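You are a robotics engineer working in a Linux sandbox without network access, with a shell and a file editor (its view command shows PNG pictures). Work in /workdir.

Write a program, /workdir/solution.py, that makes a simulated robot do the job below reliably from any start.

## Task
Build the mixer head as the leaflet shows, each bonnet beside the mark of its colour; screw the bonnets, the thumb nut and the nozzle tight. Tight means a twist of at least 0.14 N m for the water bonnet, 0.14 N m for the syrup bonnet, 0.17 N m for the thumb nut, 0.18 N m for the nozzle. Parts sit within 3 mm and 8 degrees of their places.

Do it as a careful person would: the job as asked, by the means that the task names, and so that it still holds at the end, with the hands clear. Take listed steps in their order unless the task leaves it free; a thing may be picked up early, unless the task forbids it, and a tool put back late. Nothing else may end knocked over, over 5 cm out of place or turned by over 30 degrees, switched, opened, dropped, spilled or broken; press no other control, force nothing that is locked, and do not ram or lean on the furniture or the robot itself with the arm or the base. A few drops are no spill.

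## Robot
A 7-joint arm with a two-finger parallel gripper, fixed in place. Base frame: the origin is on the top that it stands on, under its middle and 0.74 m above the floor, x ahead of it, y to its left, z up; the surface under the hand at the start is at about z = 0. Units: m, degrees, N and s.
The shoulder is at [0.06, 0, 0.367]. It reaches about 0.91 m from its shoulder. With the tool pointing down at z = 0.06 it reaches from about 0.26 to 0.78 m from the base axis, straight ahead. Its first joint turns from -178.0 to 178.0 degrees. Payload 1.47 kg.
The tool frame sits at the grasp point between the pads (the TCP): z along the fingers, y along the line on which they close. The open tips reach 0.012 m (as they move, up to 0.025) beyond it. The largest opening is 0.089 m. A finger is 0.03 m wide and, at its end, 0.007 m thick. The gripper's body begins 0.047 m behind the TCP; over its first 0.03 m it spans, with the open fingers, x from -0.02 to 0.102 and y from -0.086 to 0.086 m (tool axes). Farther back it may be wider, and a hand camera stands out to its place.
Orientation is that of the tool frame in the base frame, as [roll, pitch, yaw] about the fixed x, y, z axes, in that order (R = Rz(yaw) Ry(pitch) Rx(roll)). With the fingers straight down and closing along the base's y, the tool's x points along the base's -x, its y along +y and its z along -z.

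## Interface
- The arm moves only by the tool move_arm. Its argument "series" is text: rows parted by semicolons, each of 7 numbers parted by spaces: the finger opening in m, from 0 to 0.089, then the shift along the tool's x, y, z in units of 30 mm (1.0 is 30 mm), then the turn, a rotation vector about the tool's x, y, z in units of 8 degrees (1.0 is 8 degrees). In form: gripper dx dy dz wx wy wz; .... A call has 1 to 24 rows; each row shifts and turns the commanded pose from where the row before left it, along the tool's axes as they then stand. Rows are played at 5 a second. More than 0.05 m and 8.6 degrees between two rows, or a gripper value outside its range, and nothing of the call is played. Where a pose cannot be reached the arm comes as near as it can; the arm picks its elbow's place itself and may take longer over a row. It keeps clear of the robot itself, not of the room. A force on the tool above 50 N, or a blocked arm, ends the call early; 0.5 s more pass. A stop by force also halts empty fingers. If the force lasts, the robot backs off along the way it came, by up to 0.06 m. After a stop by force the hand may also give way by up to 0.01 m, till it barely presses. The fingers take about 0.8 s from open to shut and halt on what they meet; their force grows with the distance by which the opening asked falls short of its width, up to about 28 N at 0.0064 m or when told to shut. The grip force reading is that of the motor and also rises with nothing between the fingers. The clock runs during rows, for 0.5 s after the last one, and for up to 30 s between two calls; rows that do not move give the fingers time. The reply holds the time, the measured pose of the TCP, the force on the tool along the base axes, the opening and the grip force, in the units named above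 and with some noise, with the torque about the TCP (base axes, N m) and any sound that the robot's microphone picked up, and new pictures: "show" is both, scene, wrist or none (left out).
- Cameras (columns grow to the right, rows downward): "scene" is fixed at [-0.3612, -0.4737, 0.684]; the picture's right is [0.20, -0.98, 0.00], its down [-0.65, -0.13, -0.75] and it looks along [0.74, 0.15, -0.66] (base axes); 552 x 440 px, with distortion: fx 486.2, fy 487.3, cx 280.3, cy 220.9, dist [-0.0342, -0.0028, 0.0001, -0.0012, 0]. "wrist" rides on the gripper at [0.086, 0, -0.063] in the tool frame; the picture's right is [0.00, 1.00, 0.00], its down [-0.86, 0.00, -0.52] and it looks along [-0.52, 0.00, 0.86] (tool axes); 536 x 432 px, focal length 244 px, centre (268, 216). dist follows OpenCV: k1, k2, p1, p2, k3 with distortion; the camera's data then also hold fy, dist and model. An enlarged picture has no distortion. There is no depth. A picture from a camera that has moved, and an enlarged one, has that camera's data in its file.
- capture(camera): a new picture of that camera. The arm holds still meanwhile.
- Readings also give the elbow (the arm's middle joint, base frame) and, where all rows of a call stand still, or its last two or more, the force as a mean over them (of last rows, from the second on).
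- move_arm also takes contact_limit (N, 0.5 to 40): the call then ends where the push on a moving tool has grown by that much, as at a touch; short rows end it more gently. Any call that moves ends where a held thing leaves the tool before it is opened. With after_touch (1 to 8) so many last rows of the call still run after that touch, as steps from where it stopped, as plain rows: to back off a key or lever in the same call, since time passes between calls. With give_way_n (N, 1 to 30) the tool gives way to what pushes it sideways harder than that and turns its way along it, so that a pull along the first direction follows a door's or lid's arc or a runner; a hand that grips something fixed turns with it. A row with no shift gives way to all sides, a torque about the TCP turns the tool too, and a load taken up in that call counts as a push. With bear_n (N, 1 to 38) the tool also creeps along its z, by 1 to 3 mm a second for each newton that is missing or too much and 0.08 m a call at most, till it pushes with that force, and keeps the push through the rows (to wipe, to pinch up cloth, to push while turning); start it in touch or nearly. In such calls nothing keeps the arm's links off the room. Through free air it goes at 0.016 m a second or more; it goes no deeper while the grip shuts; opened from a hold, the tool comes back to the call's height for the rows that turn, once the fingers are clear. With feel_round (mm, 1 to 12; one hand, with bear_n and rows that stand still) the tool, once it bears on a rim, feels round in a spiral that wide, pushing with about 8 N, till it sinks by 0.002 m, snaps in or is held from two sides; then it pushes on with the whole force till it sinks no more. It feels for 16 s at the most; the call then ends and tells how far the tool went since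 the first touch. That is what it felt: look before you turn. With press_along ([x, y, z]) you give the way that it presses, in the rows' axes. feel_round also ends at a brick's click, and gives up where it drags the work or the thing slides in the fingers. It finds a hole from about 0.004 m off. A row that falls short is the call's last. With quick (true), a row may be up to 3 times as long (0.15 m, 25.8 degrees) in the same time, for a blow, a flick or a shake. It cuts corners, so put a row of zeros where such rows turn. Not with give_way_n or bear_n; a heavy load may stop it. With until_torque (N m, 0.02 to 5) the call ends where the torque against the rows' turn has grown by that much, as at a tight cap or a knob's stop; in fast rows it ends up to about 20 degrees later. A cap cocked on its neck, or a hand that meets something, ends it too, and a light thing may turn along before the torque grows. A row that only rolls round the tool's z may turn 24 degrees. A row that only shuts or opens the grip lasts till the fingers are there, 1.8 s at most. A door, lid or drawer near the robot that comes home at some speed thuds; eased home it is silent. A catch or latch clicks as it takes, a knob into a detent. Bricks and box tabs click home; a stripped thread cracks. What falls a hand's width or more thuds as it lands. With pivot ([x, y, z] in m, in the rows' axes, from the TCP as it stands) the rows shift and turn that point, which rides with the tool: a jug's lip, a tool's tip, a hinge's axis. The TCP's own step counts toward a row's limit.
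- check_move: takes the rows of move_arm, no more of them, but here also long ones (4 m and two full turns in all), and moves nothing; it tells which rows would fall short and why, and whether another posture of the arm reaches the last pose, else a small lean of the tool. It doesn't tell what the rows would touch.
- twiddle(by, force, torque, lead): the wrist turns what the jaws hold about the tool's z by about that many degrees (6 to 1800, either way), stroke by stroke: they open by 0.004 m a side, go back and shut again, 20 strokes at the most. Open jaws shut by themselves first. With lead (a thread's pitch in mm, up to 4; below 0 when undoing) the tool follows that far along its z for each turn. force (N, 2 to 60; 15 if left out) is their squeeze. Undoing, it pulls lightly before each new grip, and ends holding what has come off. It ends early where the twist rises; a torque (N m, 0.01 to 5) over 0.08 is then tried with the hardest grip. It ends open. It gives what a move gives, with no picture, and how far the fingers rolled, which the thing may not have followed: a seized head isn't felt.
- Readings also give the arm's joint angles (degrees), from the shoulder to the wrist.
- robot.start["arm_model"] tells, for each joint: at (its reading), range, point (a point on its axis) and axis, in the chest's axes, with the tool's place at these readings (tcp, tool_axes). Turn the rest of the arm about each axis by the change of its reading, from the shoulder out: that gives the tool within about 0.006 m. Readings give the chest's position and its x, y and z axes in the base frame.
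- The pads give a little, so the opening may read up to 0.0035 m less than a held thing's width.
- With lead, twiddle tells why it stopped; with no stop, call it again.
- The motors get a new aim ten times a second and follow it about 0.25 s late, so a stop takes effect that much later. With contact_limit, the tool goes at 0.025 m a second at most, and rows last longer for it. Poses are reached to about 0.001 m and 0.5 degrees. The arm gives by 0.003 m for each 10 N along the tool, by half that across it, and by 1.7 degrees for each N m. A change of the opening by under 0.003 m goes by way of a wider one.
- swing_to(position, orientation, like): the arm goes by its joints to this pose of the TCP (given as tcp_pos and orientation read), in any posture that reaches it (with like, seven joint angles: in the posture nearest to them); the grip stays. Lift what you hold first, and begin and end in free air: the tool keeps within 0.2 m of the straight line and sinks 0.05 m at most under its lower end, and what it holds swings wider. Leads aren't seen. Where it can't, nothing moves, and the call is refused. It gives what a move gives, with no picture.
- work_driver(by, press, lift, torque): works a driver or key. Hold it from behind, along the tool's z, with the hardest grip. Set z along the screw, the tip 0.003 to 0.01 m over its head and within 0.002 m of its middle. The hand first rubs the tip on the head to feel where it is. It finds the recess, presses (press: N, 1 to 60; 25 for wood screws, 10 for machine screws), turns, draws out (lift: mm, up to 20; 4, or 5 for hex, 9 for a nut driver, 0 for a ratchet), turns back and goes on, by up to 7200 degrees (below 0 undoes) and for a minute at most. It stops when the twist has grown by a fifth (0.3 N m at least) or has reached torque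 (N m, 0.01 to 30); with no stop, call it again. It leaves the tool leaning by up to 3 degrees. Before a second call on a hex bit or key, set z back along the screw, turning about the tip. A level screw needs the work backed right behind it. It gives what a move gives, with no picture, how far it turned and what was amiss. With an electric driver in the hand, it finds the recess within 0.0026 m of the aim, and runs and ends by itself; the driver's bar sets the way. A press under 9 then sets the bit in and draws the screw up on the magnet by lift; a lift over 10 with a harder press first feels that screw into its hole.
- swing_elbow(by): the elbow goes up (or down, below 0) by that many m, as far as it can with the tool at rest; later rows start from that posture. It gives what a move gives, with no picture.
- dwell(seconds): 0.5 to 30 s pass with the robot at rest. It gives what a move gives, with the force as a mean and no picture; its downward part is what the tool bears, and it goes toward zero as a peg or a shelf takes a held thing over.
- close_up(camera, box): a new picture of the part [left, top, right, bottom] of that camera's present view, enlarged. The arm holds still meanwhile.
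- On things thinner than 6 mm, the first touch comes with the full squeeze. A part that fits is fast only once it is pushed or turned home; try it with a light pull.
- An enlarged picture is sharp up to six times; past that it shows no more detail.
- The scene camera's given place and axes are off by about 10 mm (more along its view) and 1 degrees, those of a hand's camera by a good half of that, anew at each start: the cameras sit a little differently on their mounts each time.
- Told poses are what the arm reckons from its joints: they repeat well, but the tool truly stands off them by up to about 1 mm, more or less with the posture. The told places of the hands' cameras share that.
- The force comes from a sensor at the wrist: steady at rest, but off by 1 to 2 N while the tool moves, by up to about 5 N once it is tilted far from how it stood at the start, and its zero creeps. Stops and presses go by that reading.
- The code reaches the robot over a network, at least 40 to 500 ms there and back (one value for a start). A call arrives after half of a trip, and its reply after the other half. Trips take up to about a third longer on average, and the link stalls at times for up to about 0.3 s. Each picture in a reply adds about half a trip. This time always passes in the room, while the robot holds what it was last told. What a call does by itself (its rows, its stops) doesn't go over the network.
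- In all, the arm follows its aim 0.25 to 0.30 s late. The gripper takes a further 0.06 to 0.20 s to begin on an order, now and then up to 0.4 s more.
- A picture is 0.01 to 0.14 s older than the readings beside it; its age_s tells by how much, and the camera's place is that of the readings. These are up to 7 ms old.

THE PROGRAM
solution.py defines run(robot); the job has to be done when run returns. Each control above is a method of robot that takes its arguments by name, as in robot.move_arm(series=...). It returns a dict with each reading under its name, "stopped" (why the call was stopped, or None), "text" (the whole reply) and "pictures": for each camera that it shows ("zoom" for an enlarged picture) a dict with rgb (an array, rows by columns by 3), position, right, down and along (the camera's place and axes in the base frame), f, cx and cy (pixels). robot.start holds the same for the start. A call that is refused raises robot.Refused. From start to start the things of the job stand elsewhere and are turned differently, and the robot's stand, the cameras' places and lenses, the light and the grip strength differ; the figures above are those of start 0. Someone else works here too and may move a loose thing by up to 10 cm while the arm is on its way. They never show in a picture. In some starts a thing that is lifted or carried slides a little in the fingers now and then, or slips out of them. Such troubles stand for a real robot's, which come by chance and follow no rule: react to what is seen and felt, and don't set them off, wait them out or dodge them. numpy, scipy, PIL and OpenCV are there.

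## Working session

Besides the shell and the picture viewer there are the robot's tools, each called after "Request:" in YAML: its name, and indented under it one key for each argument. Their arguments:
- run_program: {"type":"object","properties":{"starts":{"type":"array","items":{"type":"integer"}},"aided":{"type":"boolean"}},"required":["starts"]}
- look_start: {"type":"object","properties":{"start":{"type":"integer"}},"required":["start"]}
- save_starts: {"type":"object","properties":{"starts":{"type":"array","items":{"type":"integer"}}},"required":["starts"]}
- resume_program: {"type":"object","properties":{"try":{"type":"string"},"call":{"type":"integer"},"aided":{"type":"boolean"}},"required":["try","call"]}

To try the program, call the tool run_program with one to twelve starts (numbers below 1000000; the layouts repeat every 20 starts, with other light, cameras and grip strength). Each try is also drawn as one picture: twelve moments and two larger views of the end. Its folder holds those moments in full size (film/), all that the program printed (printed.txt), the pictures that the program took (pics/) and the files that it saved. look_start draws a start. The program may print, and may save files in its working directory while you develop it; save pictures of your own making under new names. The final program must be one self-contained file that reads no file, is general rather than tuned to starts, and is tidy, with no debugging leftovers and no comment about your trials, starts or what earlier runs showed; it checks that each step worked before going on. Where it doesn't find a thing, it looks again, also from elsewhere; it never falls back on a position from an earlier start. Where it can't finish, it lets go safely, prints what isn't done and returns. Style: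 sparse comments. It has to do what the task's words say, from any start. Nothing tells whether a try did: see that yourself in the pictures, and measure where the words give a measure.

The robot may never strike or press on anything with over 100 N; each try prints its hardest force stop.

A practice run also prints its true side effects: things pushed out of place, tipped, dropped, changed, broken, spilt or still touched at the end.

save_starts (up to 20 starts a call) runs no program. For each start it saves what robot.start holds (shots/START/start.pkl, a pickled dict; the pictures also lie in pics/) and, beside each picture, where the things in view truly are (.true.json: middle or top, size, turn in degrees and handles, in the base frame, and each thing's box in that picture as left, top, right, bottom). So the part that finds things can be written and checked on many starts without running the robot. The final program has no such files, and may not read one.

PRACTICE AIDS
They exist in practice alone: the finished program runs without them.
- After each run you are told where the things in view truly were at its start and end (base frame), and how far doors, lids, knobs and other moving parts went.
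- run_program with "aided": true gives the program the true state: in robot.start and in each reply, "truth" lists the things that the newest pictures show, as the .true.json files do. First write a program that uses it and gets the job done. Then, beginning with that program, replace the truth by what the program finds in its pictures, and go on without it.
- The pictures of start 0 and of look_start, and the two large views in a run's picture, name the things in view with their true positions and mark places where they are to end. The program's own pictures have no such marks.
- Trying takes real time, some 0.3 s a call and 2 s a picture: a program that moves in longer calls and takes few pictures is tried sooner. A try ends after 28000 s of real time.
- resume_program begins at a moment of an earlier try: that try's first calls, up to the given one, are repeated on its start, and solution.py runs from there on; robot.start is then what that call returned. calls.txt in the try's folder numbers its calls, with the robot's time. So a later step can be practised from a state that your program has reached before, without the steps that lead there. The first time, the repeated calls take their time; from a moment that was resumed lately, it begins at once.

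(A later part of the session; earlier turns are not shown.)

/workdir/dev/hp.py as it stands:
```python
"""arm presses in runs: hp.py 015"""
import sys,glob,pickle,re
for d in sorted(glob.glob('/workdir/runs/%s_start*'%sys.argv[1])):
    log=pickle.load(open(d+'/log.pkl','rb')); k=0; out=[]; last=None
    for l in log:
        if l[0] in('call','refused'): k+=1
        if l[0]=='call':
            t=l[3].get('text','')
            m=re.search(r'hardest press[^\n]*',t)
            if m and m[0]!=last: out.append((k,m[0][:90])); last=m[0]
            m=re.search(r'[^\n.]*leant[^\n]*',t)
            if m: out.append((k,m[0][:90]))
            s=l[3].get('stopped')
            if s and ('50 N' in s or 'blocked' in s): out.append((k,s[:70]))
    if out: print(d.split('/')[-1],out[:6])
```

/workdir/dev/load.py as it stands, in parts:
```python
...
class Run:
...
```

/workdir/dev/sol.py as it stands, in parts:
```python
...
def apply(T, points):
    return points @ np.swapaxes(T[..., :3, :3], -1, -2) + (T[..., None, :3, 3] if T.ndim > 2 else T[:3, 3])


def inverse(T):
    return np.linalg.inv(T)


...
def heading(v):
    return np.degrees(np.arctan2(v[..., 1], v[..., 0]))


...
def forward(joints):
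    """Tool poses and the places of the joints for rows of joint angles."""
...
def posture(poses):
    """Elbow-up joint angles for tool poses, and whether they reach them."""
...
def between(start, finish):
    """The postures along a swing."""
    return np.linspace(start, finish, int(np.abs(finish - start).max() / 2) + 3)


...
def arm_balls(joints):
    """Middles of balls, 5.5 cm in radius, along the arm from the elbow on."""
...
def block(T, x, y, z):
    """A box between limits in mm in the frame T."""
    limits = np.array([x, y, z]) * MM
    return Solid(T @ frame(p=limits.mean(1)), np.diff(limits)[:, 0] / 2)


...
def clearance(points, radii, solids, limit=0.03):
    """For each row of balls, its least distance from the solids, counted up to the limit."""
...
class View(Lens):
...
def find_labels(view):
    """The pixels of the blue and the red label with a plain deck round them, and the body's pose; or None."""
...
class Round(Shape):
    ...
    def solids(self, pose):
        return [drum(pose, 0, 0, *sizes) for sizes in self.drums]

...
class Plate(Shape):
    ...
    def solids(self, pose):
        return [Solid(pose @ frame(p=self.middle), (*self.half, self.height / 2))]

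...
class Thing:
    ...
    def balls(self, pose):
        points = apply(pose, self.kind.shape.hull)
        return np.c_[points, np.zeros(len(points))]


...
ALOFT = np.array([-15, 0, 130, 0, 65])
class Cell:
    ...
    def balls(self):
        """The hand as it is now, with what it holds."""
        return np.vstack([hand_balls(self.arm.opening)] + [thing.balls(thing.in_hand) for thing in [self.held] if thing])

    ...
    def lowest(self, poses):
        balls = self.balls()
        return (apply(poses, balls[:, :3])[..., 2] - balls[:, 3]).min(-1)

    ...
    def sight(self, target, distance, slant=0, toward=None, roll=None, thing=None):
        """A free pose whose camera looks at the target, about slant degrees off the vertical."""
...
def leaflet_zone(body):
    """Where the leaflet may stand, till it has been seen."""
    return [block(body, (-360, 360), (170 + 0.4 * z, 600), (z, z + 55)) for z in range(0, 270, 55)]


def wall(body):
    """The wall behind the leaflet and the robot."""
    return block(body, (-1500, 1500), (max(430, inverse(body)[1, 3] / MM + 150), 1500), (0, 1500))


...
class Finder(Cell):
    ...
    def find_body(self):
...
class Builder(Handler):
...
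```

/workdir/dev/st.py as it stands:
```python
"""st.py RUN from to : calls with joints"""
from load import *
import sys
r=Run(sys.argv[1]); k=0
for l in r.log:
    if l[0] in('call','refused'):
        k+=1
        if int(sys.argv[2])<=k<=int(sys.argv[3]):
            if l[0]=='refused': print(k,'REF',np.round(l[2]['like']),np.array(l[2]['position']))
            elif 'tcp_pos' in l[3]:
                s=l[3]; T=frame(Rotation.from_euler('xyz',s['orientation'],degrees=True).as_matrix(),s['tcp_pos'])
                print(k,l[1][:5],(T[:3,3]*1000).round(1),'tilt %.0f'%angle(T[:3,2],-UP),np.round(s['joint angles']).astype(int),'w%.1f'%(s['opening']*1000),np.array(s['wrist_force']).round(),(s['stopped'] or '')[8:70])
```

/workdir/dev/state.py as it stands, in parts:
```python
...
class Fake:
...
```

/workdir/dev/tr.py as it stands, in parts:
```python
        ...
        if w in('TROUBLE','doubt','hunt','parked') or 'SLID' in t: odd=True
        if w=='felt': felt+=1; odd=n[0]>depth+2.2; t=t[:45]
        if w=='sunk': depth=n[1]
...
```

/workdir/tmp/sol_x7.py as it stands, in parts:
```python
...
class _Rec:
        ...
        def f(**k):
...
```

Request:
run_program:
  starts: [100,102,108,104,111,114,115,116,117,118,119,107]
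  aided: true

```text
start 100: the program ran to its end; ended at 1175 s after 585 calls; force stops 0; side effects: none; picture: runs/017_start100/film.png
truly, at the start (base frame, m): ceramic sleeve middle [0.3, -0.399, 0.017], turned -120.0 degrees; flow piston middle [-0.015, -0.267, 0.022], turned 167.0 degrees; spring middle [0.269, -0.343, 0.01], turned 169.0 degrees; solenoid coil middle [0.694, -0.17, 0.027], turned 19.0 degrees; ceramic sleeve middle [0.177, -0.418, 0.017], turned 133.0 degrees; flow piston middle [-0.032, -0.227, 0.022], turned -83.0 degrees; spring middle [0.358, -0.061, 0.01], turned 5.0 degrees; solenoid coil middle [0.578, -0.415, 0.015], turned -34.0 degrees; coil yoke middle [0.683, -0.234, 0.022], turned 19.0 degrees; nozzle seal middle [0.574, -0.263, 0.023], turned 19.0 degrees; diffuser middle [0.743, -0.409, 0.021], turned 28.0 degrees; water bonnet middle [0.148, -0.338, 0.041], turned -102.0 degrees; syrup bonnet middle [0.275, -0.213, 0.017], turned -146.0 degrees; thumb nut middle [0.63, -0.418, 0.008], turned -43.0 degrees; nozzle middle [0.334, -0.156, 0.035], turned -62.0 degrees; nozzle parts board middle [0.623, -0.189, 0.01], turned 19.0 degrees
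truly, at the end (base frame, m): solenoid coil middle [0.424, -0.215, 0.055], turned 7.0 degrees; solenoid coil middle [0.376, -0.215, 0.055], turned -26.0 degrees; coil yoke middle [0.4, -0.214, 0.072], turned 0.0 degrees; nozzle seal middle [0.4, -0.279, 0.043], turned 17.0 degrees; diffuser middle [0.4, -0.278, 0.061], turned 26.0 degrees; water bonnet middle [0.334, -0.275, 0.069], turned -68.0 degrees; syrup bonnet middle [0.466, -0.275, 0.069], turned -16.0 degrees; thumb nut middle [0.4, -0.215, 0.082], turned -76.0 degrees; nozzle middle [0.4, -0.279, 0.08], turned -44.0 degrees; nozzle parts board middle [0.623, -0.189, 0.01], turned 19.0 degrees; regulator parts board middle [0.13, -0.275, 0.006], turned 0.0 degrees; mixer head leaflet middle [0.385, 0.101, 0.133], turned 3.0 degrees
The mixer head is built and tight.
real 1592 cpu 69 pics 156

start 102: the program ran to its end; ended at 1099 s after 587 calls; force stops 0; side effects: none; picture: runs/017_start102/film.png
truly, at the start (base frame, m): ceramic sleeve middle [0.129, -0.638, 0.017], turned -120.0 degrees; flow piston middle [0.415, -0.432, 0.022], turned -162.0 degrees; spring middle [0.195, -0.258, 0.01], turned 92.0 degrees; solenoid coil middle [0.415, -0.174, 0.015], turned 25.0 degrees; ceramic sleeve middle [0.416, -0.585, 0.017], turned -141.0 degrees; flow piston middle [0.411, -0.657, 0.022], turned 118.0 degrees; spring middle [0.371, -0.449, 0.01], turned -5.0 degrees; solenoid coil middle [0.131, -0.278, 0.015], turned -147.0 degrees; coil yoke middle [0.326, -0.067, 0.022], turned 94.0 degrees; nozzle seal middle [0.327, -0.181, 0.023], turned 94.0 degrees; diffuser middle [0.157, -0.39, 0.021], turned -66.0 degrees; water bonnet middle [0.13, -0.705, 0.029], turned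 -84.0 degrees; syrup bonnet middle [0.156, -0.548, 0.017], turned 42.0 degrees; thumb nut middle [0.217, 0.044, 0.008], turned -139.0 degrees; nozzle middle [0.42, -0.042, 0.035], turned -7.0 degrees; nozzle parts board middle [0.268, -0.117, 0.01], turned 94.0 degrees
truly, at the end (base frame, m): solenoid coil middle [0.215, -0.377, 0.055], turned -27.0 degrees; solenoid coil middle [0.215, -0.425, 0.055], turned -143.0 degrees; coil yoke middle [0.215, -0.4, 0.072], turned 90.0 degrees; nozzle seal middle [0.279, -0.401, 0.043], turned 74.0 degrees; diffuser middle [0.278, -0.4, 0.061], turned -56.0 degrees; water bonnet middle [0.275, -0.466, 0.069], turned -55.0 degrees; syrup bonnet middle [0.275, -0.334, 0.069], turned 120.0 degrees; thumb nut middle [0.215, -0.4, 0.082], turned 68.0 degrees; nozzle middle [0.279, -0.4, 0.08], turned -65.0 degrees; mixer head leaflet middle [-0.056, -0.51, 0.133], turned 75.0 degrees; regulator parts board middle [0.275, -0.67, 0.006], turned 90.0 degrees; nozzle parts board middle [0.268, -0.117, 0.01], turned 94.0 degrees
The mixer head is built and tight.
real 1483 cpu 59 pics 150

start 108: the program ran to its end; ended at 1090 s after 582 calls; force stops 0; side effects: none; picture: runs/017_start108/film.png
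truly, at the start (base frame, m): ceramic sleeve middle [0.631, -0.103, 0.017], turned -53.0 degrees; flow piston middle [0.571, -0.212, 0.022], turned -52.0 degrees; spring middle [0.612, -0.062, 0.01], turned 163.0 degrees; solenoid coil middle [0.217, 0.198, 0.027], turned 116.0 degrees; ceramic sleeve middle [0.548, 0.052, 0.017], turned 32.0 degrees; flow piston middle [0.539, -0.052, 0.022], turned 114.0 degrees; spring middle [0.546, -0.236, 0.01], turned -74.0 degrees; solenoid coil middle [0.243, 0.144, 0.027], turned 116.0 degrees; coil yoke middle [0.281, 0.195, 0.022], turned 116.0 degrees; nozzle seal middle [0.324, 0.09, 0.023], turned 116.0 degrees; diffuser middle [0.195, 0.104, 0.025], turned 116.0 degrees; water bonnet middle [0.661, -0.4, 0.041], turned -50.0 degrees; syrup bonnet middle [0.578, -0.404, 0.016], turned -42.0 degrees; thumb nut middle [0.158, 0.17, 0.02], turned -154.0 degrees; nozzle middle [0.308, -0.123, 0.035], turned 119.0 degrees; mixer head leaflet middle [0.338, -0.393, 0.133], turned 141.0 degrees
truly, at the end (base frame, m): solenoid coil middle [0.419, -0.114, 0.055], turned 34.0 degrees; solenoid coil middle [0.452, -0.148, 0.055], turned 61.0 degrees; coil yoke middle [0.436, -0.131, 0.072], turned -45.0 degrees; nozzle seal middle [0.481, -0.085, 0.043], turned 84.0 degrees; diffuser middle [0.48, -0.086, 0.061], turned 58.0 degrees; water bonnet middle [0.524, -0.135, 0.069], turned -36.0 degrees; syrup bonnet middle [0.431, -0.042, 0.069], turned -127.0 degrees; thumb nut middle [0.435, -0.131, 0.082], turned 153.0 degrees; nozzle middle [0.48, -0.086, 0.08], turned 120.0 degrees; mixer head leaflet middle [0.338, -0.393, 0.133], turned 141.0 degrees; regulator parts board middle [0.7, -0.313, 0.006], turned 139.0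 degrees; nozzle parts board middle [0.245, 0.128, 0.01], turned 116.0 degrees
The mixer head is built and tight.
real 1503 cpu 68 pics 152

start 104: the program ran to its end; ended at 1346 s after 585 calls; force stops 0; side effects: none; picture: runs/017_start104/film.png
truly, at the start (base frame, m): ceramic sleeve middle [0.324, -0.225, 0.017], turned -2.0 degrees; flow piston middle [0.366, -0.263, 0.022], turned 140.0 degrees; spring middle [0.339, -0.297, 0.007], turned 141.0 degrees; solenoid coil middle [0.58, -0.646, 0.027], turned -39.0 degrees; ceramic sleeve middle [-0.031, -0.197, 0.017], turned -43.0 degrees; flow piston middle [0.279, -0.161, 0.022], turned -139.0 degrees; spring middle [0.379, -0.524, 0.01], turned -74.0 degrees; solenoid coil middle [0.534, -0.608, 0.027], turned -39.0 degrees; coil yoke middle [0.521, -0.671, 0.022], turned -39.0 degrees; nozzle seal middle [0.438, -0.594, 0.023], turned -39.0 degrees; diffuser middle [0.297, -0.554, 0.021], turned 17.0 degrees; water bonnet middle [0.212, -0.215, 0.041], turned -79.0 degrees; syrup bonnet middle [0.143, -0.334, 0.041], turned -146.0 degrees; thumb nut middle [0.45, -0.361, 0.008], turned -24.0 degrees; nozzle middle [0.255, -0.479, 0.035], turned 103.0 degrees; regulator parts board middle [0.121, -0.236, 0.006], turned -41.0 degrees
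truly, at the end (base frame, m): solenoid coil middle [0.36, -0.381, 0.055], turned -42.0 degrees; solenoid coil middle [0.326, -0.347, 0.055], turned -9.0 degrees; coil yoke middle [0.343, -0.365, 0.072], turned -45.0 degrees; nozzle seal middle [0.297, -0.409, 0.043], turned -28.0 degrees; diffuser middle [0.297, -0.409, 0.061], turned 23.0 degrees; water bonnet middle [0.254, -0.36, 0.069], turned -86.0 degrees; syrup bonnet middle [0.347, -0.453, 0.069], turned -122.0 degrees; thumb nut middle [0.343, -0.364, 0.082], turned -56.0 degrees; nozzle middle [0.298, -0.409, 0.08], turned 134.0 degrees; mixer head leaflet middle [0.595, -0.252, 0.133], turned -35.0 degrees; regulator parts board middle [0.121, -0.236, 0.006], turned -41.0 degrees; nozzle parts board middle [0.525, -0.595, 0.01], turned -39.0 degrees
The mixer head is built and tight.
real 1617 cpu 68 pics 152

start 111: the program ran to its end; ended at 1205 s after 616 calls; force stops 0; side effects: none; picture: runs/017_start111/film.png
truly, at the start (base frame, m): ceramic sleeve middle [0.779, 0.189, 0.017], turned -25.0 degrees; flow piston middle [0.532, 0.466, 0.022], turned 52.0 degrees; spring middle [0.301, 0.453, 0.01], turned -34.0 degrees; solenoid coil middle [0.307, 0.398, 0.015], turned 12.0 degrees; ceramic sleeve middle [0.349, 0.154, 0.017], turned 84.0 degrees; flow piston middle [0.55, 0.19, 0.022], turned 153.0 degrees; spring middle [0.631, 0.138, 0.01], turned 15.0 degrees; solenoid coil middle [0.285, 0.198, 0.015], turned 35.0 degrees; coil yoke middle [0.027, 0.359, 0.022], turned 163.0 degrees; nozzle seal middle [0.133, 0.319, 0.023], turned 163.0 degrees; diffuser middle [0.053, 0.47, 0.021], turned -135.0 degrees; water bonnet middle [0.608, 0.26, 0.041],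 turned -28.0 degrees; syrup bonnet middle [0.478, 0.209, 0.029], turned -161.0 degrees; thumb nut middle [0.109, 0.487, 0.008], turned -68.0 degrees; nozzle middle [0.42, 0.45, 0.035], turned -72.0 degrees; mixer head leaflet middle [0.389, -0.013, 0.133], turned -175.0 degrees
truly, at the end (base frame, m): solenoid coil middle [0.326, 0.265, 0.055], turned -21.0 degrees; solenoid coil middle [0.374, 0.265, 0.055], turned 45.0 degrees; coil yoke middle [0.35, 0.265, 0.072], turned 1.0 degrees; nozzle seal middle [0.351, 0.329, 0.043], turned 137.0 degrees; diffuser middle [0.351, 0.329, 0.061], turned 174.0 degrees; water bonnet middle [0.416, 0.325, 0.069], turned -5.0 degrees; syrup bonnet middle [0.284, 0.325, 0.069], turned -125.0 degrees; thumb nut middle [0.35, 0.265, 0.082], turned -148.0 degrees; nozzle middle [0.35, 0.329, 0.08], turned -88.0 degrees; mixer head leaflet middle [0.389, -0.013, 0.133], turned -175.0 degrees; regulator parts board middle [0.628, 0.33, 0.006], turned -178.0 degrees; nozzle parts board middle [0.052, 0.286, 0.01], turned 163.0 degrees
The mixer head is built and tight.
real 1587 cpu 67 pics 168

start 114: the program ran to its end; ended at 1144 s after 619 calls; force stops 0; side effects: none; picture: runs/017_start114/film.png
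truly, at the start (base frame, m): ceramic sleeve middle [0.613, 0.263, 0.017], turned -27.0 degrees; flow piston middle [0.85, 0.265, 0.022], turned 14.0 degrees; spring middle [0.689, 0.027, 0.01], turned 10.0 degrees; solenoid coil middle [0.327, 0.277, 0.015], turned 133.0 degrees; ceramic sleeve middle [0.689, 0.241, 0.017], turned -66.0 degrees; flow piston middle [0.584, 0.014, 0.022], turned 167.0 degrees; spring middle [0.755, -0.082, 0.01], turned 115.0 degrees; solenoid coil middle [0.525, -0.032, 0.015], turned 65.0 degrees; coil yoke middle [0.261, 0.117, 0.022], turned 163.0 degrees; nozzle seal middle [0.367, 0.078, 0.023], turned 163.0 degrees; diffuser middle [0.27, -0.008, 0.025], turned 163.0 degrees; water bonnet middle [0.736, -0.014, 0.016], turned -177.0 degrees; syrup bonnet middle [0.703, -0.035, 0.029], turned -171.0 degrees; thumb nut middle [0.197, 0.009, 0.02], turned -107.0 degrees; nozzle middle [0.506, 0.22, 0.035], turned -175.0 degrees; mixer head leaflet middle [0.53, -0.246, 0.133], turned 176.0 degrees
truly, at the end (base frame, m): solenoid coil middle [0.527, 0.065, 0.055], turned 97.0 degrees; solenoid coil middle [0.574, 0.065, 0.055], turned 63.0 degrees; coil yoke middle [0.55, 0.065, 0.072], turned -180.0 degrees; nozzle seal middle [0.55, 0.129, 0.043], turned -154.0 degrees; diffuser middle [0.551, 0.129, 0.061], turned 173.0 degrees; water bonnet middle [0.616, 0.125, 0.069], turned 24.0 degrees; syrup bonnet middle [0.484, 0.125, 0.069], turned -149.0 degrees; thumb nut middle [0.55, 0.065, 0.082], turned -134.0 degrees; nozzle middle [0.55, 0.129, 0.08], turned 167.0 degrees; nozzle parts board middle [0.286, 0.045, 0.01], turned 163.0 degrees; regulator parts board middle [0.82, 0.125, 0.006], turned 180.0 degrees;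 mixer head leaflet middle [0.53, -0.246, 0.133], turned 176.0 degrees
The mixer head is built and tight.
real 1562 cpu 69 pics 158

start 115: the program ran to its end; ended at 1176 s after 600 calls; force stops 0; side effects: none; picture: runs/017_start115/film.png
truly, at the start (base frame, m): ceramic sleeve middle [0.338, 0.271, 0.009], turned 132.0 degrees; flow piston middle [0.563, 0.161, 0.022], turned 59.0 degrees; spring middle [0.517, 0.146, 0.01], turned -38.0 degrees; solenoid coil middle [0.735, 0.361, 0.015], turned -8.0 degrees; ceramic sleeve middle [0.142, 0.271, 0.017], turned -143.0 degrees; flow piston middle [0.276, 0.41, 0.022], turned 72.0 degrees; spring middle [0.258, -0.03, 0.01], turned 68.0 degrees; solenoid coil middle [0.612, 0.237, 0.015], turned 171.0 degrees; coil yoke middle [0.74, 0.479, 0.022], turned 45.0 degrees; nozzle seal middle [0.655, 0.403, 0.023], turned 45.0 degrees; diffuser middle [0.453, 0.484, 0.021], turned 33.0 degrees; water bonnet middle [0.32, 0.014, 0.041], turned 151.0 degrees; syrup bonnet middle [0.445, 0.08, 0.041], turned 5.0 degrees; thumb nut middle [0.584, 0.308, 0.008], turned -22.0 degrees; nozzle middle [0.376, 0.424, 0.035], turned 176.0 degrees; mixer head leaflet middle [0.298, 0.62, 0.133], turned 42.0 degrees
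truly, at the end (base frame, m): solenoid coil middle [0.452, 0.36, 0.055], turned 13.0 degrees; solenoid coil middle [0.418, 0.326, 0.055], turned -168.0 degrees; coil yoke middle [0.435, 0.343, 0.072], turned 45.0 degrees; nozzle seal middle [0.48, 0.297, 0.043], turned 73.0 degrees; diffuser middle [0.481, 0.298, 0.061], turned 14.0 degrees; water bonnet middle [0.431, 0.254, 0.069], turned -165.0 degrees; syrup bonnet middle [0.524, 0.347, 0.069], turned 25.0 degrees; thumb nut middle [0.435, 0.343, 0.082], turned 33.0 degrees; nozzle middle [0.48, 0.298, 0.08], turned 137.0 degrees; regulator parts board middle [0.327, 0.098, 0.006], turned 42.0 degrees; nozzle parts board middle [0.664, 0.49, 0.01], turned 45.0 degrees; mixer head leaflet middle [0.298, 0.62, 0.133], turned 42.0 degrees
The mixer head is built and tight.
real 1538 cpu 67 pics 158

start 116: the program ran to its end; ended at 1078 s after 557 calls; force stops 0; side effects: none; picture: runs/017_start116/film.png
truly, at the start (base frame, m): ceramic sleeve middle [0.371, -0.598, 0.017], turned 164.0 degrees; flow piston middle [0.283, -0.422, 0.007], turned 8.0 degrees; spring middle [0.361, -0.508, 0.01], turned -43.0 degrees; solenoid coil middle [0.227, 0.09, 0.027], turned 93.0 degrees; ceramic sleeve middle [0.122, -0.394, 0.017], turned 52.0 degrees; flow piston middle [0.371, -0.23, 0.022], turned 24.0 degrees; spring middle [0.151, -0.238, 0.01], turned 170.0 degrees; solenoid coil middle [0.412, -0.028, 0.015], turned 76.0 degrees; coil yoke middle [0.285, 0.063, 0.022], turned 93.0 degrees; nozzle seal middle [0.283, -0.05, 0.023], turned 93.0 degrees; diffuser middle [0.122, -0.337, 0.021], turned 29.0 degrees; water bonnet middle [0.133, -0.694, 0.041], turned 30.0 degrees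; syrup bonnet middle [0.194, -0.656, 0.041], turned 136.0 degrees; thumb nut middle [0.153, -0.179, 0.008], turned 176.0 degrees; nozzle middle [0.355, -0.328, 0.035], turned -93.0 degrees; mixer head leaflet middle [-0.073, -0.416, 0.133], turned 79.0 degrees
truly, at the end (base frame, m): solenoid coil middle [0.215, -0.277, 0.055], turned -11.0 degrees; solenoid coil middle [0.215, -0.324, 0.055], turned 13.0 degrees; coil yoke middle [0.215, -0.3, 0.072], turned -90.0 degrees; nozzle seal middle [0.279, -0.3, 0.043], turned 50.0 degrees; diffuser middle [0.279, -0.3, 0.061], turned 45.0 degrees; water bonnet middle [0.275, -0.366, 0.069], turned 62.0 degrees; syrup bonnet middle [0.275, -0.234, 0.069], turned 172.0 degrees; thumb nut middle [0.215, -0.3, 0.082], turned 164.0 degrees; nozzle middle [0.279, -0.3, 0.08], turned -137.0 degrees; mixer head leaflet middle [-0.073, -0.416, 0.133], turned 79.0 degrees; regulator parts board middle [0.198, -0.604, 0.006], turned 100.0 degrees; nozzle parts board middle [0.225, 0.015, 0.01], turned 93.0 degrees
The mixer head is built and tight.
real 1421 cpu 60 pics 148

start 117: the program ran to its end; ended at 902 s after 358 calls; force stops 0; side effects: none; picture: runs/017_start117/film.png
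truly, at the start (base frame, m): ceramic sleeve middle [0.748, 0.464, 0.017], turned 24.0 degrees; flow piston middle [0.578, 0.28, 0.007], turned 81.0 degrees; spring middle [0.43, 0.458, 0.01], turned -142.0 degrees; solenoid coil middle [0.066, 0.314, 0.027], turned 156.0 degrees; ceramic sleeve middle [0.526, 0.402, 0.017], turned 120.0 degrees; flow piston middle [0.588, 0.471, 0.022], turned 83.0 degrees; spring middle [0.618, 0.407, 0.01], turned -133.0 degrees; solenoid coil middle [0.25, 0.485, 0.015], turned 134.0 degrees; coil yoke middle [0.117, 0.354, 0.022], turned 156.0 degrees; nozzle seal middle [0.217, 0.302, 0.023], turned 156.0 degrees; diffuser middle [0.349, 0.142, 0.021], turned -12.0 degrees; water bonnet middle [0.7, 0.162, 0.041], turned 154.0 degrees; syrup bonnet middle [0.591, 0.232, 0.017], turned 93.0 degrees; thumb nut middle [0.355, 0.452, 0.008], turned -91.0 degrees; nozzle middle [0.495, 0.17, 0.035], turned -33.0 degrees; mixer head leaflet middle [0.425, -0.013, 0.133], turned 175.0 degrees
truly, at the end (base frame, m): ceramic sleeve middle [0.384, 0.325, 0.045], turned 47.0 degrees; flow piston middle [0.62, 0.392, 0.007], turned 60.0 degrees; spring middle [0.43, 0.458, 0.01], turned -142.0 degrees; solenoid coil middle [0.066, 0.314, 0.027], turned 156.0 degrees; ceramic sleeve middle [0.516, 0.325, 0.045], turned 107.0 degrees; flow piston middle [0.516, 0.325, 0.058], turned 73.0 degrees; spring middle [0.62, 0.41, 0.01], turned -138.0 degrees; solenoid coil middle [0.25, 0.485, 0.015], turned 134.0 degrees; coil yoke middle [0.117, 0.354, 0.022], turned 156.0 degrees; nozzle seal middle [0.217, 0.302, 0.023], turned 156.0 degrees; diffuser middle [0.349, 0.142, 0.021], turned -12.0 degrees; water bonnet middle [0.7, 0.162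, 0.041], turned 154.0 degrees; syrup bonnet middle [0.591, 0.223, 0.017], turned 91.0 degrees; thumb nut middle [0.355, 0.452, 0.008], turned -91.0 degrees; nozzle middle [0.576, 0.17, 0.035], turned -33.0 degrees; regulator parts board middle [0.737, 0.263, 0.006], turned -175.0 degrees
Not done: piston, spring, spring, water bonnet, syrup bonnet, coil, coil, yoke, thumb nut, seal, diffuser, nozzle
real 1396 cpu 454 pics 152

start 118: the program ran to its end; ended at 9 s after 3 calls; force stops 0; side effects: none; picture: runs/017_start118/film.png
truly, at the start (base frame, m): ceramic sleeve middle [0.628, 0.33, 0.017], turned -88.0 degrees; flow piston middle [0.512, 0.345, 0.008], turned 4.0 degrees; spring middle [0.462, 0.148, 0.01], turned -119.0 degrees; solenoid coil middle [0.246, 0.421, 0.015], turned 94.0 degrees; ceramic sleeve middle [0.572, 0.36, 0.017], turned -64.0 degrees; flow piston middle [0.577, 0.396, 0.022], turned -83.0 degrees; spring middle [0.68, 0.125, 0.01], turned 116.0 degrees; solenoid coil middle [0.252, 0.195, 0.027], turned -177.0 degrees; coil yoke middle [0.219, 0.25, 0.022], turned -177.0 degrees; nozzle seal middle [0.332, 0.25, 0.023], turned -177.0 degrees; diffuser middle [0.544, 0.123, 0.021], turned -139.0 degrees; water bonnet middle [0.885, 0.205, 0.041], turned -106.0 degrees; syrup bonnet middle [0.731, 0.213, 0.041], turned 68.0 degrees; thumb nut middle [0.331, 0.415, 0.008], turned 113.0 degrees; nozzle middle [0.633, 0.21, 0.035], turned 170.0 degrees; mixer head leaflet middle [0.454, -0.063, 0.133], turned 174.0 degrees
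truly, at the end (base frame, m): ceramic sleeve middle [0.628, 0.33, 0.017], turned -88.0 degrees; flow piston middle [0.512, 0.345, 0.008], turned 4.0 degrees; spring middle [0.462, 0.148, 0.01], turned -119.0 degrees; solenoid coil middle [0.246, 0.421, 0.015], turned 94.0 degrees; ceramic sleeve middle [0.572, 0.36, 0.017], turned -64.0 degrees; flow piston middle [0.577, 0.396, 0.022], turned -83.0 degrees; spring middle [0.68, 0.125, 0.01], turned 116.0 degrees; solenoid coil middle [0.252, 0.195, 0.027], turned -177.0 degrees; coil yoke middle [0.219, 0.25, 0.022], turned -177.0 degrees; nozzle seal middle [0.332, 0.25, 0.023], turned -177.0 degrees; diffuser middle [0.544, 0.123, 0.021], turned -139.0 degrees; water bonnet middle [0.885, 0.205, 0.041], turned -106.0 degrees; syrup bonnet middle [0.731, 0.213, 0.041], turned 68.0 degrees; thumb nut middle [0.331, 0.415, 0.008], turned 113.0 degrees; nozzle middle [0.633, 0.21, 0.035], turned 170.0 degrees; nozzle parts board middle [0.267, 0.191, 0.01], turned -177.0 degrees
Stopped: the valve body could not be measured
Not done: sleeve, sleeve, piston, piston, spring, spring, water bonnet, syrup bonnet, coil, coil, yoke, thumb nut, seal, diffuser, nozzle
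real 11 cpu 2 pics 0

start 119: the program ran to its end; ended at 974 s after 495 calls; force stops 0; side effects: none; picture: runs/017_start119/film.png
truly, at the start (base frame, m): ceramic sleeve middle [0.674, -0.033, 0.017], turned 76.0 degrees; flow piston middle [0.592, 0.193, 0.022], turned 128.0 degrees; spring middle [0.665, 0.075, 0.007], turned 21.0 degrees; solenoid coil middle [0.237, 0.079, 0.027], turned -179.0 degrees; ceramic sleeve middle [0.665, 0.234, 0.017], turned 145.0 degrees; flow piston middle [0.585, -0.027, 0.022], turned 145.0 degrees; spring middle [0.498, 0.259, 0.01], turned 146.0 degrees; solenoid coil middle [0.435, 0.26, 0.015], turned -109.0 degrees; coil yoke middle [0.265, 0.137, 0.022], turned -179.0 degrees; nozzle seal middle [0.378, 0.133, 0.023], turned -179.0 degrees; diffuser middle [0.525, -0.02, 0.021], turned -80.0 degrees; water bonnet middle [0.811, 0.252, 0.029], turned 161.0 degrees; syrup bonnet middle [0.763, 0.086, 0.041], turned -177.0 degrees; thumb nut middle [0.262, 0.27, 0.008], turned 169.0 degrees; nozzle middle [0.381, 0.028, 0.047], turned -89.0 degrees; nozzle parts board middle [0.312, 0.076, 0.01], turned -179.0 degrees
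truly, at the end (base frame, m): ceramic sleeve middle [0.483, 0.125, 0.045], turned 96.0 degrees; flow piston middle [0.616, 0.124, 0.058], turned 67.0 degrees; spring middle [0.663, 0.075, 0.007], turned 20.0 degrees; solenoid coil middle [0.237, 0.079, 0.027], turned -179.0 degrees; ceramic sleeve middle [0.616, 0.124, 0.045], turned 151.0 degrees; flow piston middle [0.483, 0.124, 0.058], turned 162.0 degrees; spring middle [0.616, 0.124, 0.081], turned 129.0 degrees; solenoid coil middle [0.435, 0.26, 0.015], turned -109.0 degrees; coil yoke middle [0.265, 0.137, 0.022], turned -179.0 degrees; nozzle seal middle [0.378, 0.133, 0.023], turned -179.0 degrees; diffuser middle [0.525, -0.02, 0.021], turned -80.0 degrees; water bonnet middle [0.811, 0.252, 0.029], turned 161.0 degrees; syrup bonnet middle [0.763, 0.086, 0.041], turned -177.0 degrees; thumb nut middle [0.262, 0.27, 0.008], turned 169.0 degrees; nozzle middle [0.381, 0.028, 0.047], turned -89.0 degrees; regulator parts board middle [0.82, 0.125, 0.006], turned 180.0 degrees
Not done: spring, water bonnet, syrup bonnet, coil, coil, yoke, thumb nut, seal, diffuser, nozzle
real 1260 cpu 176 pics 161

start 107: the program ran to its end; ended at 768 s after 453 calls; force stops 0; side effects: none; picture: runs/017_start107/film.png
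truly, at the start (base frame, m): ceramic sleeve middle [0.101, -0.196, 0.017], turned 110.0 degrees; flow piston middle [0.527, -0.353, 0.022], turned 109.0 degrees; spring middle [0.445, -0.376, 0.01], turned -127.0 degrees; solenoid coil middle [0.868, -0.213, 0.027], turned -5.0 degrees; ceramic sleeve middle [0.444, -0.089, 0.017], turned -133.0 degrees; flow piston middle [0.306, -0.366, 0.022], turned 10.0 degrees; spring middle [0.184, -0.336, 0.01], turned -158.0 degrees; solenoid coil middle [0.537, -0.107, 0.015], turned 112.0 degrees; coil yoke middle [0.833, -0.267, 0.022], turned -5.0 degrees; nozzle seal middle [0.721, -0.251, 0.023], turned -5.0 degrees; diffuser middle [0.607, -0.343, 0.021], turned 103.0 degrees; water bonnet middle [0.162, -0.071, 0.017], turned 56.0 degrees; syrup bonnet middle [0.29, -0.147, 0.041], turned -55.0 degrees; thumb nut middle [0.873, -0.148, 0.02], turned 85.0 degrees; nozzle middle [0.452, -0.293, 0.038], turned 114.0 degrees; regulator parts board middle [0.294, -0.195, 0.006], turned 1.0 degrees
truly, at the end (base frame, m): solenoid coil middle [0.574, -0.165, 0.055], turned 14.0 degrees; solenoid coil middle [0.527, -0.165, 0.055], turned 128.0 degrees; coil yoke middle [0.55, -0.165, 0.072], turned 0.0 degrees; nozzle seal middle [0.805, -0.237, 0.019], turned -9.0 degrees; diffuser middle [0.607, -0.343, 0.021], turned 103.0 degrees; water bonnet middle [0.484, -0.225, 0.069], turned 112.0 degrees; syrup bonnet middle [0.616, -0.225, 0.069], turned -28.0 degrees; thumb nut middle [0.74, -0.233, 0.024], turned 144.0 degrees; nozzle middle [0.452, -0.293, 0.038], turned 114.0 degrees; nozzle parts board middle [0.793, -0.202, 0.01], turned -5.0 degrees; mixer head leaflet middle [0.683, 0.088, 0.133], turned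 -15.0 degrees; regulator parts board middle [0.294, -0.195, 0.006], turned 1.0 degrees
ots[peaks, None], 0, self.solids()) > 0]][:12 if kind in PLAIN else 7]
                       ~~~~~~~~~^^^^^^^^^^^^^^^^^^^^^^^^^^^^^^^^^^^^^^
  File "solution.py", line 216, in clearance
    low, high, balls = points.min(0), points.max(0), np.swapaxes(points, 0, 1)
                       ~~~~~~~~~~^^^
    return umr_minimum(a, axis, None, out, keepdims, initial, where)
ValueError: zero-size array to reduction operation minimum which has no identity

real 1127 cpu 57 pics 127
```

```bash
cd /workdir/dev; sed -i "s/if w=='felt': felt+=1; odd=n\[0\]>depth+2.2; t=t\[:45\]/if w=='peck': felt+=1/" tr.py; python3 tr.py 017 '*' 16; python3 hp.py 017; cat ../runs/017_start118/trace.txt; python3 st.py 017_start118 1 3
```

```text
## 017_start100 felt 4
248/p79 plan syrup bonnet 6.05 75.00 None
371/p108 hold yoke 0.23 0.43 SLID [-0. -0.02 -2.91] 4.57 open 23.60
524/p142 hold nozzle 0.10 0.22 SLID [ -1.56 -0.04 -15.55] 2.62 open 51.60
526/p142  stop: stopped in row 1: the held thing left the tool; the commanded pose is now the measured one
526/p142 TROUBLE nozzle the arm was stopped: stopped in row 1: the held thing left the tool; the commanded pose is now the measured on
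528/p142 hunt ['nozzle']
## 017_start102 felt 21
422/p119 hold thumb nut 0.56 0.68 SLID [-0.49 -0.59 1.22] 1.43 open 24.00
## 017_start104 felt 1
32/p16 inspect spring 0.45 [-6. -8. -3.24] tilt 90.00 z 6.76
92/p35 doubt spring
150/p53 plan spring 7.16 75.00 None
172/p58 seated spring 0.29 0.31 [ 0.18 -0.53 71.3 ] 0.00
359/p105 plan yoke 6.31 30.00 None
372/p106  stop: stopped in row 12: the held thing left the tool; the commanded pose is now the measured one
372/p106 TROUBLE yoke the arm was stopped: stopped in row 12: the held thing left the tool; the commanded pose is now the measured one
374/p106 hunt ['yoke']
383/p111 plan yoke 6.32 30.00 None
## 017_start107 felt 0
28/p14 calibrated 6 [-1.61 4.59 -7.36] [ 552.01 -205.21] 0.10 0.36
193/p69 plan water bonnet 22.69 130.00 park 90
214/p72 parked water bonnet 0.91
386/p111 plan yoke 8.02 30.00 None
439/p121  stop: the held thing left the tool; the commanded pose is now the measured one
439/p121 TROUBLE thumb nut the arm was stopped: the held thing left the tool; the commanded pose is now the measured one
445/p123 seated thumb nut 0.02 0.06 [ 0. 0.25 70. ] 0.00
449/p125 inspect thumb nut 0.07 [ -9.67 1.99 -37.03] tilt 90.00 z 52.07
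449/p125 hunt ['thumb nut']
  File "solution.py", line 2067, in run
    try: _run(_Rec(robot))
         ~~~~^^^^^^^^^^^^^
  File "solution.py", line 2034, in run
    if not builder.fill(seat):
           ~~~~~~~~~~~~^^^^^^
  File "solution.py", line 2003, in fill
## 017_start108 felt 2
248/p79 plan syrup bonnet 12.94 75.00 park 90
267/p82 parked syrup bonnet 1.35
425/p121 hold thumb nut 0.27 0.74 SLID [0.03 0.42 1.13] 0.51 open 23.30
522/p139 hold diffuser 0.63 0.73 SLID [0.29 0.36 0.73] 0.11 open 13.90
## 017_start111 felt 3
79/p30 TROUBLE sleeve the fingers did not close on the sleeve as they should
86/p32 inspect sleeve 0.02 [-8.01 12.06 -7.98] tilt 90.00 z 8.69
86/p32 hunt ['sleeve']
393/p115  stop: the held thing left the tool; the commanded pose is now the measured one
393/p115 TROUBLE yoke the arm was stopped: the held thing left the tool; the commanded pose is now the measured one
399/p117 seated yoke 0.18 0.19 [-0. -0. 66.] 0.00
403/p119 inspect yoke 0.21 [ -0.12 -0.83 -30. ] tilt 0.01 z 40.00
403/p119 hunt ['yoke']
459/p137 hold thumb nut 0.62 0.75 SLID [-0.32 -0.03 -1.27] 0.47 open 23.10
## 017_start114 felt 9
199/p67 plan water bonnet 14.52 90.00 park 90
218/p70 parked water bonnet 0.51
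244/p76 hold water bonnet 0.31 0.70 SLID [-0.69 0.02 -1.93] 4.20 open 31.90
511/p130  stop: the held thing left the tool; the commanded pose is now the measured one
511/p130 TROUBLE seal the arm was stopped: the held thing left the tool; the commanded pose is now the measured one
513/p130 hunt ['seal']
521/p134 inspect seal 1.05 [1.53 0.42 5.83] tilt 12.10 z 17.88
## 017_start115 felt 1
46/p23 plan sleeve 13.19 60.00 park 90
65/p26 parked sleeve 1.12
73/p29 plan sleeve 6.91 75.00 None
199/p66 seated spring 0.34 0.38 [-0.18 -0.53 71.3 ] 0.00
212/p70 TROUBLE spring the hand met something on its way to the spring
401/p117 plan yoke 7.27 45.00 None
## 017_start116 felt 1
102/p39 plan piston 7.17 30.00 None
## 017_start117 felt 1
36/p18 inspect nozzle 0.32 [-0.31 -2.1 0.01] tilt 0.38 z 0.01
48/p24 inspect nozzle 0.34 [ 7.18 2.81 -10.9 ] tilt 11.22 z 9.77
52/p26 inspect nozzle 0.30 [-12.33 13.08 6.57] tilt 88.47 z 30.85
56/p28 inspect nozzle 0.15 [ 10.04 -10.38 -0.18] tilt 84.65 z 33.77
56/p28 hunt ['nozzle']
141/p59 plan piston 7.41 60.00 None
155/p61  stop: the held thing left the tool; the commanded pose is now the measured one
155/p61 TROUBLE piston the arm was stopped: the held thing left the tool; the commanded pose is now the measured one
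157/p61 hunt ['piston']
166/p66 plan piston inf None None
166/p66 plan spring inf None None
187/p72 parked piston 1.24
219/p83 plan piston inf None None
219/p83 plan spring inf None None
219/p83 TROUBLE piston no grip was found for the piston
225/p86 plan piston inf None None
## 017_start118 felt 0

## 017_start119 felt 15
102/p33 TROUBLE sleeve the sleeve would not go in
105/p34 hold sleeve 0.29 0.41 SLID [ 1.58 0.04 -0.1 ] 7.93 open 18.10
169/p56 plan spring 10.26 90.00 None
179/p57 TROUBLE spring the fingers did not close on the spring as they should
212/p68 plan spring 14.74 90.00 None
217/p69 TROUBLE spring the spring is not where it was
224/p72 plan spring 14.74 90.00 None
229/p73 TROUBLE spring the spring is not where it was
236/p76 plan spring 14.74 90.00 None
241/p77 TROUBLE spring the spring is not where it was
248/p80 plan spring 14.74 90.00 None
253/p81 TROUBLE spring the spring is not where it was
260/p84 plan spring 14.30 90.00 None
265/p85 TROUBLE spring the spring is not where it was
272/p88 plan spring 14.74 90.00 None
277/p89 TROUBLE spring the spring is not where it was
[0 p0 0s] lifted [  79.8   59.5 -118.5  112.9   51.9   98.3  130.6]
1 swing [487.6 -16.2 403.9] tilt 2 [  80   59 -118  113   52   98  131] w88.7 [0. 0. 0.] 
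2 swing [480.6 376.  400.8] tilt 42 [ 56  53  -1  31 -33 124 124] w88.7 [0. 0. 0.] 
3 move_ [480.4 375.6 242.5] tilt 42 [ 52  49   4  64 -32 100 139] w88.7 [1. 0. 0.] 
```

```bash
cd /workdir/dev && cat > t25.py <<'EOF'
from state import *
import sol; sol.VERBOSE=True
r=Run('017_start118'); f=Fake(); P={}
for cam in('wrist','scene'):
    j=json.load(open(r.dir+'/pics/000_%s.json'%cam)); p0={k:np.array(v) if isinstance(v,list) else v for k,v in j.items()}; p0['rgb']=cv2.imread(r.dir+'/pics/000_%s.png'%cam)[:,:,::-1].copy(); P[cam]=p0
    x=find_labels(View(p0)); print(cam,x and (x[1][:3,3],heading(x[1][:3,0])))
print(r.start['joint angles'],r.start['tcp_pos'],r.start['orientation'])
for l in r.log[1:]: print(l[0],l[1],l[2] if l[1]=='swing_to' else '',l[3].get('stopped') if l[0]=='call' else '')
import pickle
for n in range(20):
    s=pickle.load(open('/workdir/shots/%d/start.pkl'%n,'rb')); print(n,np.round(s['joint angles']),s['tcp_pos'])
EOF
OMP_NUM_THREADS=1 python3 t25.py
```

```text
wrist (array([0.5 , 0.26, 0.  ]), np.float64(179.67108261937292))
scene (array([0.51, 0.26, 0.  ]), np.float64(179.59865630604278))
[79.8, 62.5, -118.5, 118.9, 51.9, 98.3, 130.6] [0.4623, -0.0332, 0.375] [-179.9, 0.0, -179.9]
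call swing_to {'position': [0.48785944414403914, -0.01597684977636028, 0.4043034088618949], 'orientation': [-179.3627153228492, 2.552895312814274, -175.12851716003038], 'like': [79.8, 59.5, -118.5, 112.9, 51.9, 98.3, 130.6]} None
call swing_to {'position': [0.48085687811342803, 0.3758013338774584, 0.4], 'orientation': [180.0, -42.0, -80.00000000000001], 'like': [55.95340962493354, 53.30300309826976, 0.0, 30.893915479950525, -33.95695713460935, 123.61630924335282, 123.84335799722045]} None
call move_arm  None
0 [-54. -20.   5. 140.   2.  60. 130.] [0.3002, -0.2702, 0.3107]
1 [  57.  -36.  -28.  149.  -18.   64. -138.] [0.3342, 0.1337, 0.3038]
2 [-64.  -6.   3. 132.   0.  54. 120.] [0.2683, -0.3638, 0.2816]
3 [-97.   2.  -1. 111.   0.  66.  82.] [-0.0076, -0.4814, 0.3453]
4 [-104.  -54.   72.  130.   52.   79.  124.] [0.4514, -0.1012, 0.2867]
5 [-103.  -54.   69.  127.   50.   83.  126.] [0.4527, -0.0969, 0.3176]
6 [-105.  -54.   74.  131.   53.   77.  123.] [0.4494, -0.1112, 0.2749]
7 [-42.  -4.   4. 122.   0.  62. 142.] [0.4133, -0.2743, 0.3264]
8 [  71.  -30.  -38.  129.  -19.   76. -139.] [0.3924, 0.1445, 0.3851]
9 [-75. -24.   6. 147.   3.  57. 109.] [0.1811, -0.3123, 0.2862]
10 [-93.   3.  -1. 105.   0.  72.  86.] [0.0307, -0.4916, 0.3773]
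11 [  50.  -26.  -20.  138.   -9.   67. -145.] [0.372, 0.1569, 0.3429]
12 [  11.    5.   21.  119.   -2.   56. -147.] [0.47, 0.2529, 0.2823]
13 [ -4.   5. -17. 120.   2.  56. 158.] [0.5058, -0.1712, 0.2784]
14 [-38. -11.   8. 130.   2.  61. 148.] [0.4139, -0.2069, 0.3173]
15 [  47.  -15.    7.  125.    2.   70. -126.] [0.2883, 0.3275, 0.375]
16 [-102.  -12.    5.  128.    1.   64.   82.] [0.0103, -0.4076, 0.3344]
17 [  67.  -23.    6.  137.    3.   66. -108.] [0.1555, 0.3405, 0.3427]
18 [  54.   -9.    6.  117.    1.   72. -121.] [0.2777, 0.3742, 0.3828]
19 [  92.  -34.  -67.  130.  -34.   68. -138.] [0.451, 0.1039, 0.3079]
```

View /workdir/runs/017_start118/film.png

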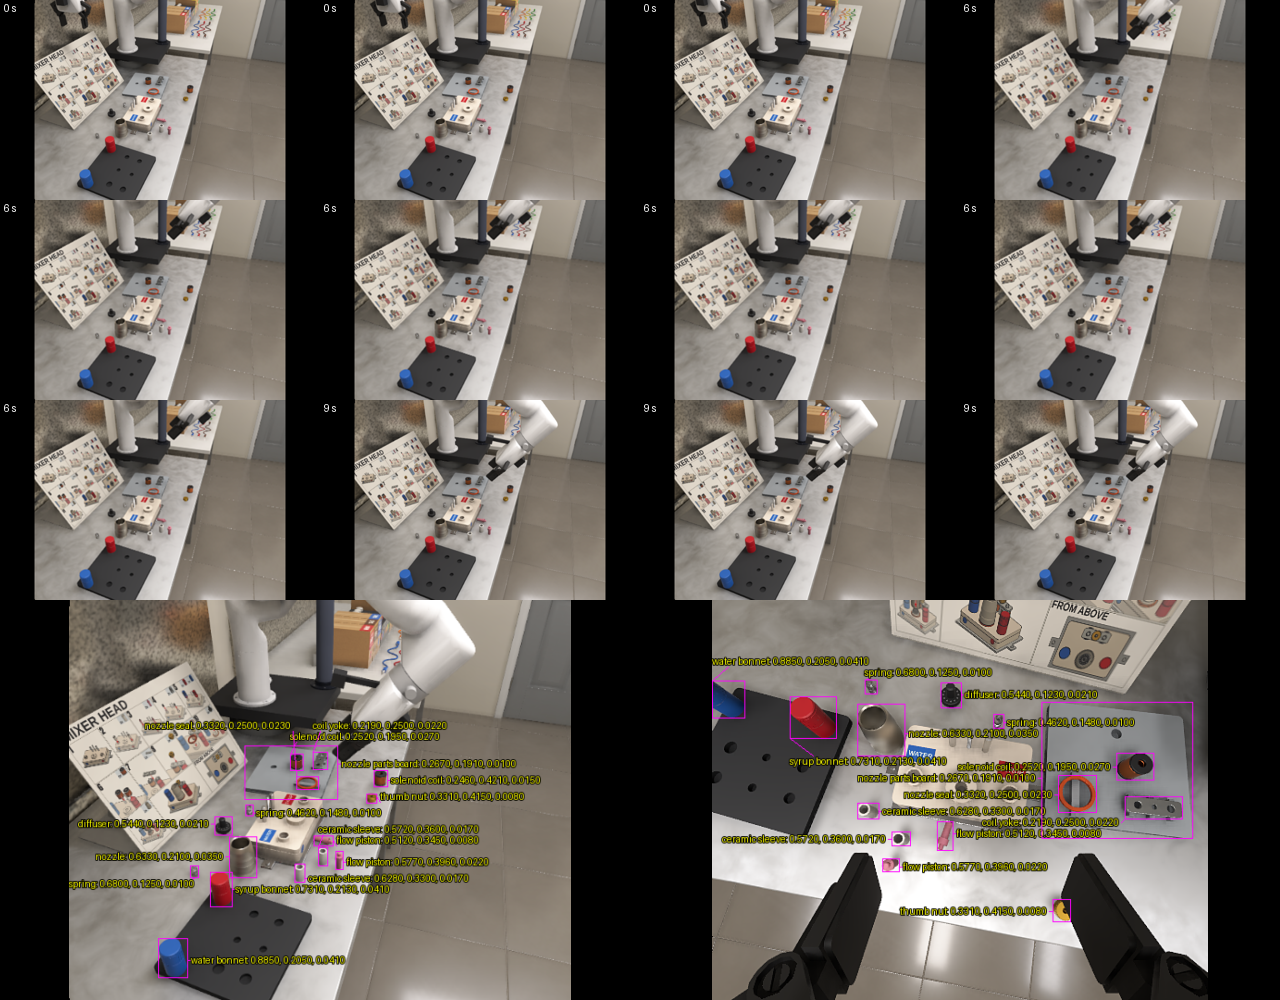

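```bash
cd /workdir/dev && cat > t25.py <<'EOF'
from state import *
import sol; sol.VERBOSE=True
r=Run('017_start118'); f=Fake(); P={}
for cam in('wrist','scene'):
    j=json.load(open(r.dir+'/pics/000_%s.json'%cam)); p0={k:np.array(v) if isinstance(v,list) else v for k,v in j.items()}; p0['rgb']=cv2.imread(r.dir+'/pics/000_%s.png'%cam)[:,:,::-1].copy(); P[cam]=p0
f.start=dict(r.start,pictures=P); b=Builder(f); b.body=b.find_body()
b.furniture = [block(b.body, (-520, 520), (-250, 250), (0, 95)), wall(b.body)] + leaflet_zone(b.body)
goal=b.sight(apply(b.body,np.array([0,0,.04])),.31,12,roll=135); fin=posture(goal)[0][0]; st=b.arm.joints
print(goal[:3,3],fin, 'wall y',inverse(b.body)[1,3])
for via in([],[np.r_[(st[0]+fin[0])/2,ALOFT,130]]):
    J=np.vstack([between(a,c) for a,c in zip([st]+via,via+[fin])]); T=forward(J)[0]
    print('low',b.lowest(T)[::6])
    for i,s in enumerate(b.solids()):
        h=clearance(apply(T,b.balls()[:,:3]),b.balls()[:,3],[s]); a=clearance(arm_balls(J),.055,[s])
        if min(h.min(),a.min())<.02: print(i,s.half,'hand',h[::6],'arm',a[::6])
EOF
OMP_NUM_THREADS=1 python3 t25.py; python3 - <<'EOF'
import pickle,glob,numpy as np
for d in sorted(glob.glob('/workdir/runs/01[57]_start*')):
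    s=pickle.load(open(d+'/log.pkl','rb'))[0][1]; print(d[-3:],np.round(s['joint angles']).astype(int),s['tcp_pos'])
EOF
```

```text
[0.5  0.26 0.26] [ 35.31  20.39   0.   100.51 -11.15  70.23 140.12] wall y 0.2616040964409898
low [0.36 0.31 0.26 0.22 0.19 0.16 0.15 0.15 0.16 0.19 0.24]
8 [0.36 0.19 0.03] hand [ 0.03  0.03  0.03  0.03  0.02 -0.   -0.02 -0.    0.03  0.03  0.03] arm [0.03 0.03 0.03 0.03 0.03 0.03 0.03 0.03 0.03 0.03 0.03]
9 [0.36 0.18 0.03] hand [ 0.03  0.03  0.03 -0.   -0.03 -0.03 -0.03  0.02  0.03  0.03  0.03] arm [0.03 0.03 0.03 0.03 0.03 0.03 0.03 0.03 0.03 0.03 0.03]
10 [0.36 0.17 0.03] hand [ 0.03  0.03 -0.02 -0.03 -0.04 -0.03 -0.01  0.03  0.03  0.03  0.03] arm [ 0.03  0.03  0.03  0.03  0.   -0.01  0.03  0.03  0.03  0.03  0.03]
low [0.36 0.29 0.24 0.2  0.17 0.16 0.16 0.18 0.22 0.26 0.32 0.32 0.3  0.26]
8 [0.36 0.19 0.03] hand [0.03 0.03 0.03 0.03 0.   0.01 0.03 0.03 0.03 0.03 0.03 0.03 0.03 0.03] arm [0.03 0.03 0.03 0.03 0.03 0.03 0.03 0.03 0.03 0.03 0.03 0.03 0.03 0.03]
9 [0.36 0.18 0.03] hand [ 0.03  0.03  0.02 -0.02 -0.02  0.01  0.03  0.03  0.03  0.03  0.03  0.03  0.03  0.03] arm [0.03 0.03 0.03 0.03 0.03 0.03 0.03 0.03 0.03 0.03 0.03 0.03 0.03 0.03]
10 [0.36 0.17 0.03] hand [ 0.03  0.02 -0.03 -0.03 -0.02  0.02  0.03  0.03  0.03  0.03  0.03  0.03  0.03  0.03] arm [0.03 0.03 0.03 0.03 0.01 0.03 0.03 0.03 0.03 0.03 0.03 0.03 0.03 0.03]
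100 [-42   4  -3 115   0  61 135] [0.4028, -0.3433, 0.3081]
101 [-55 -15  27 123   7  71 149] [0.4295, -0.1726, 0.3749]
102 [-52 -23   5 144   2  59 131] [0.2971, -0.2509, 0.3016]
103 [-54 -14  17 126   4  68 141] [0.3895, -0.234, 0.3575]
105 [-45 -10  11 131   2  59 144] [0.4013, -0.2305, 0.3064]
106 [ 100  -27  -67  118  -25   75 -138] [0.4637, 0.1596, 0.3693]
107 [-105  -43   63  120   37   85  126] [0.4384, -0.15, 0.3813]
108 [-58 -17   5 125   2  72 126] [0.2965, -0.309, 0.3824]
109 [-54 -15  27 125   7  68 150] [0.4321, -0.1664, 0.361]
110 [-106  -53   71  129   50   80  123] [0.4468, -0.1197, 0.2965]
112 [  88  -31  -71  133  -34   63 -142] [0.456, 0.0781, 0.2797]
113 [  92  -34  -67  130  -33   68 -137] [0.45, 0.1082, 0.3069]
100 [-42   4  -3 115   0  61 135] [0.4028, -0.3433, 0.3081]
102 [-52 -23   5 144   2  59 131] [0.2971, -0.2509, 0.3016]
104 [-61   5  -2 112   0  63 117] [0.2845, -0.4417, 0.3207]
107 [-105  -43   63  120   37   85  126] [0.4384, -0.15, 0.3813]
108 [-58 -17   5 125   2  72 126] [0.2965, -0.309, 0.3824]
111 [-73 -13  59 126  13  62 159] [0.4844, -0.0789, 0.3158]
114 [-57 -14  23 121   6  72 144] [0.4098, -0.2144, 0.383]
115 [  67  -23    6  133    3   69 -108] [0.1568, 0.3471, 0.3609]
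116 [-85   2  -1 118   0  60  94] [0.0923, -0.4732, 0.3087]
117 [  29    5   11  117   -1   57 -140] [0.4386, 0.3048, 0.2878]
118 [  80   62 -118  119   52   98  131] [0.4623, -0.0332, 0.375]
119 [  53  -11    7  134    2   57 -121] [0.26, 0.3462, 0.2942]
```

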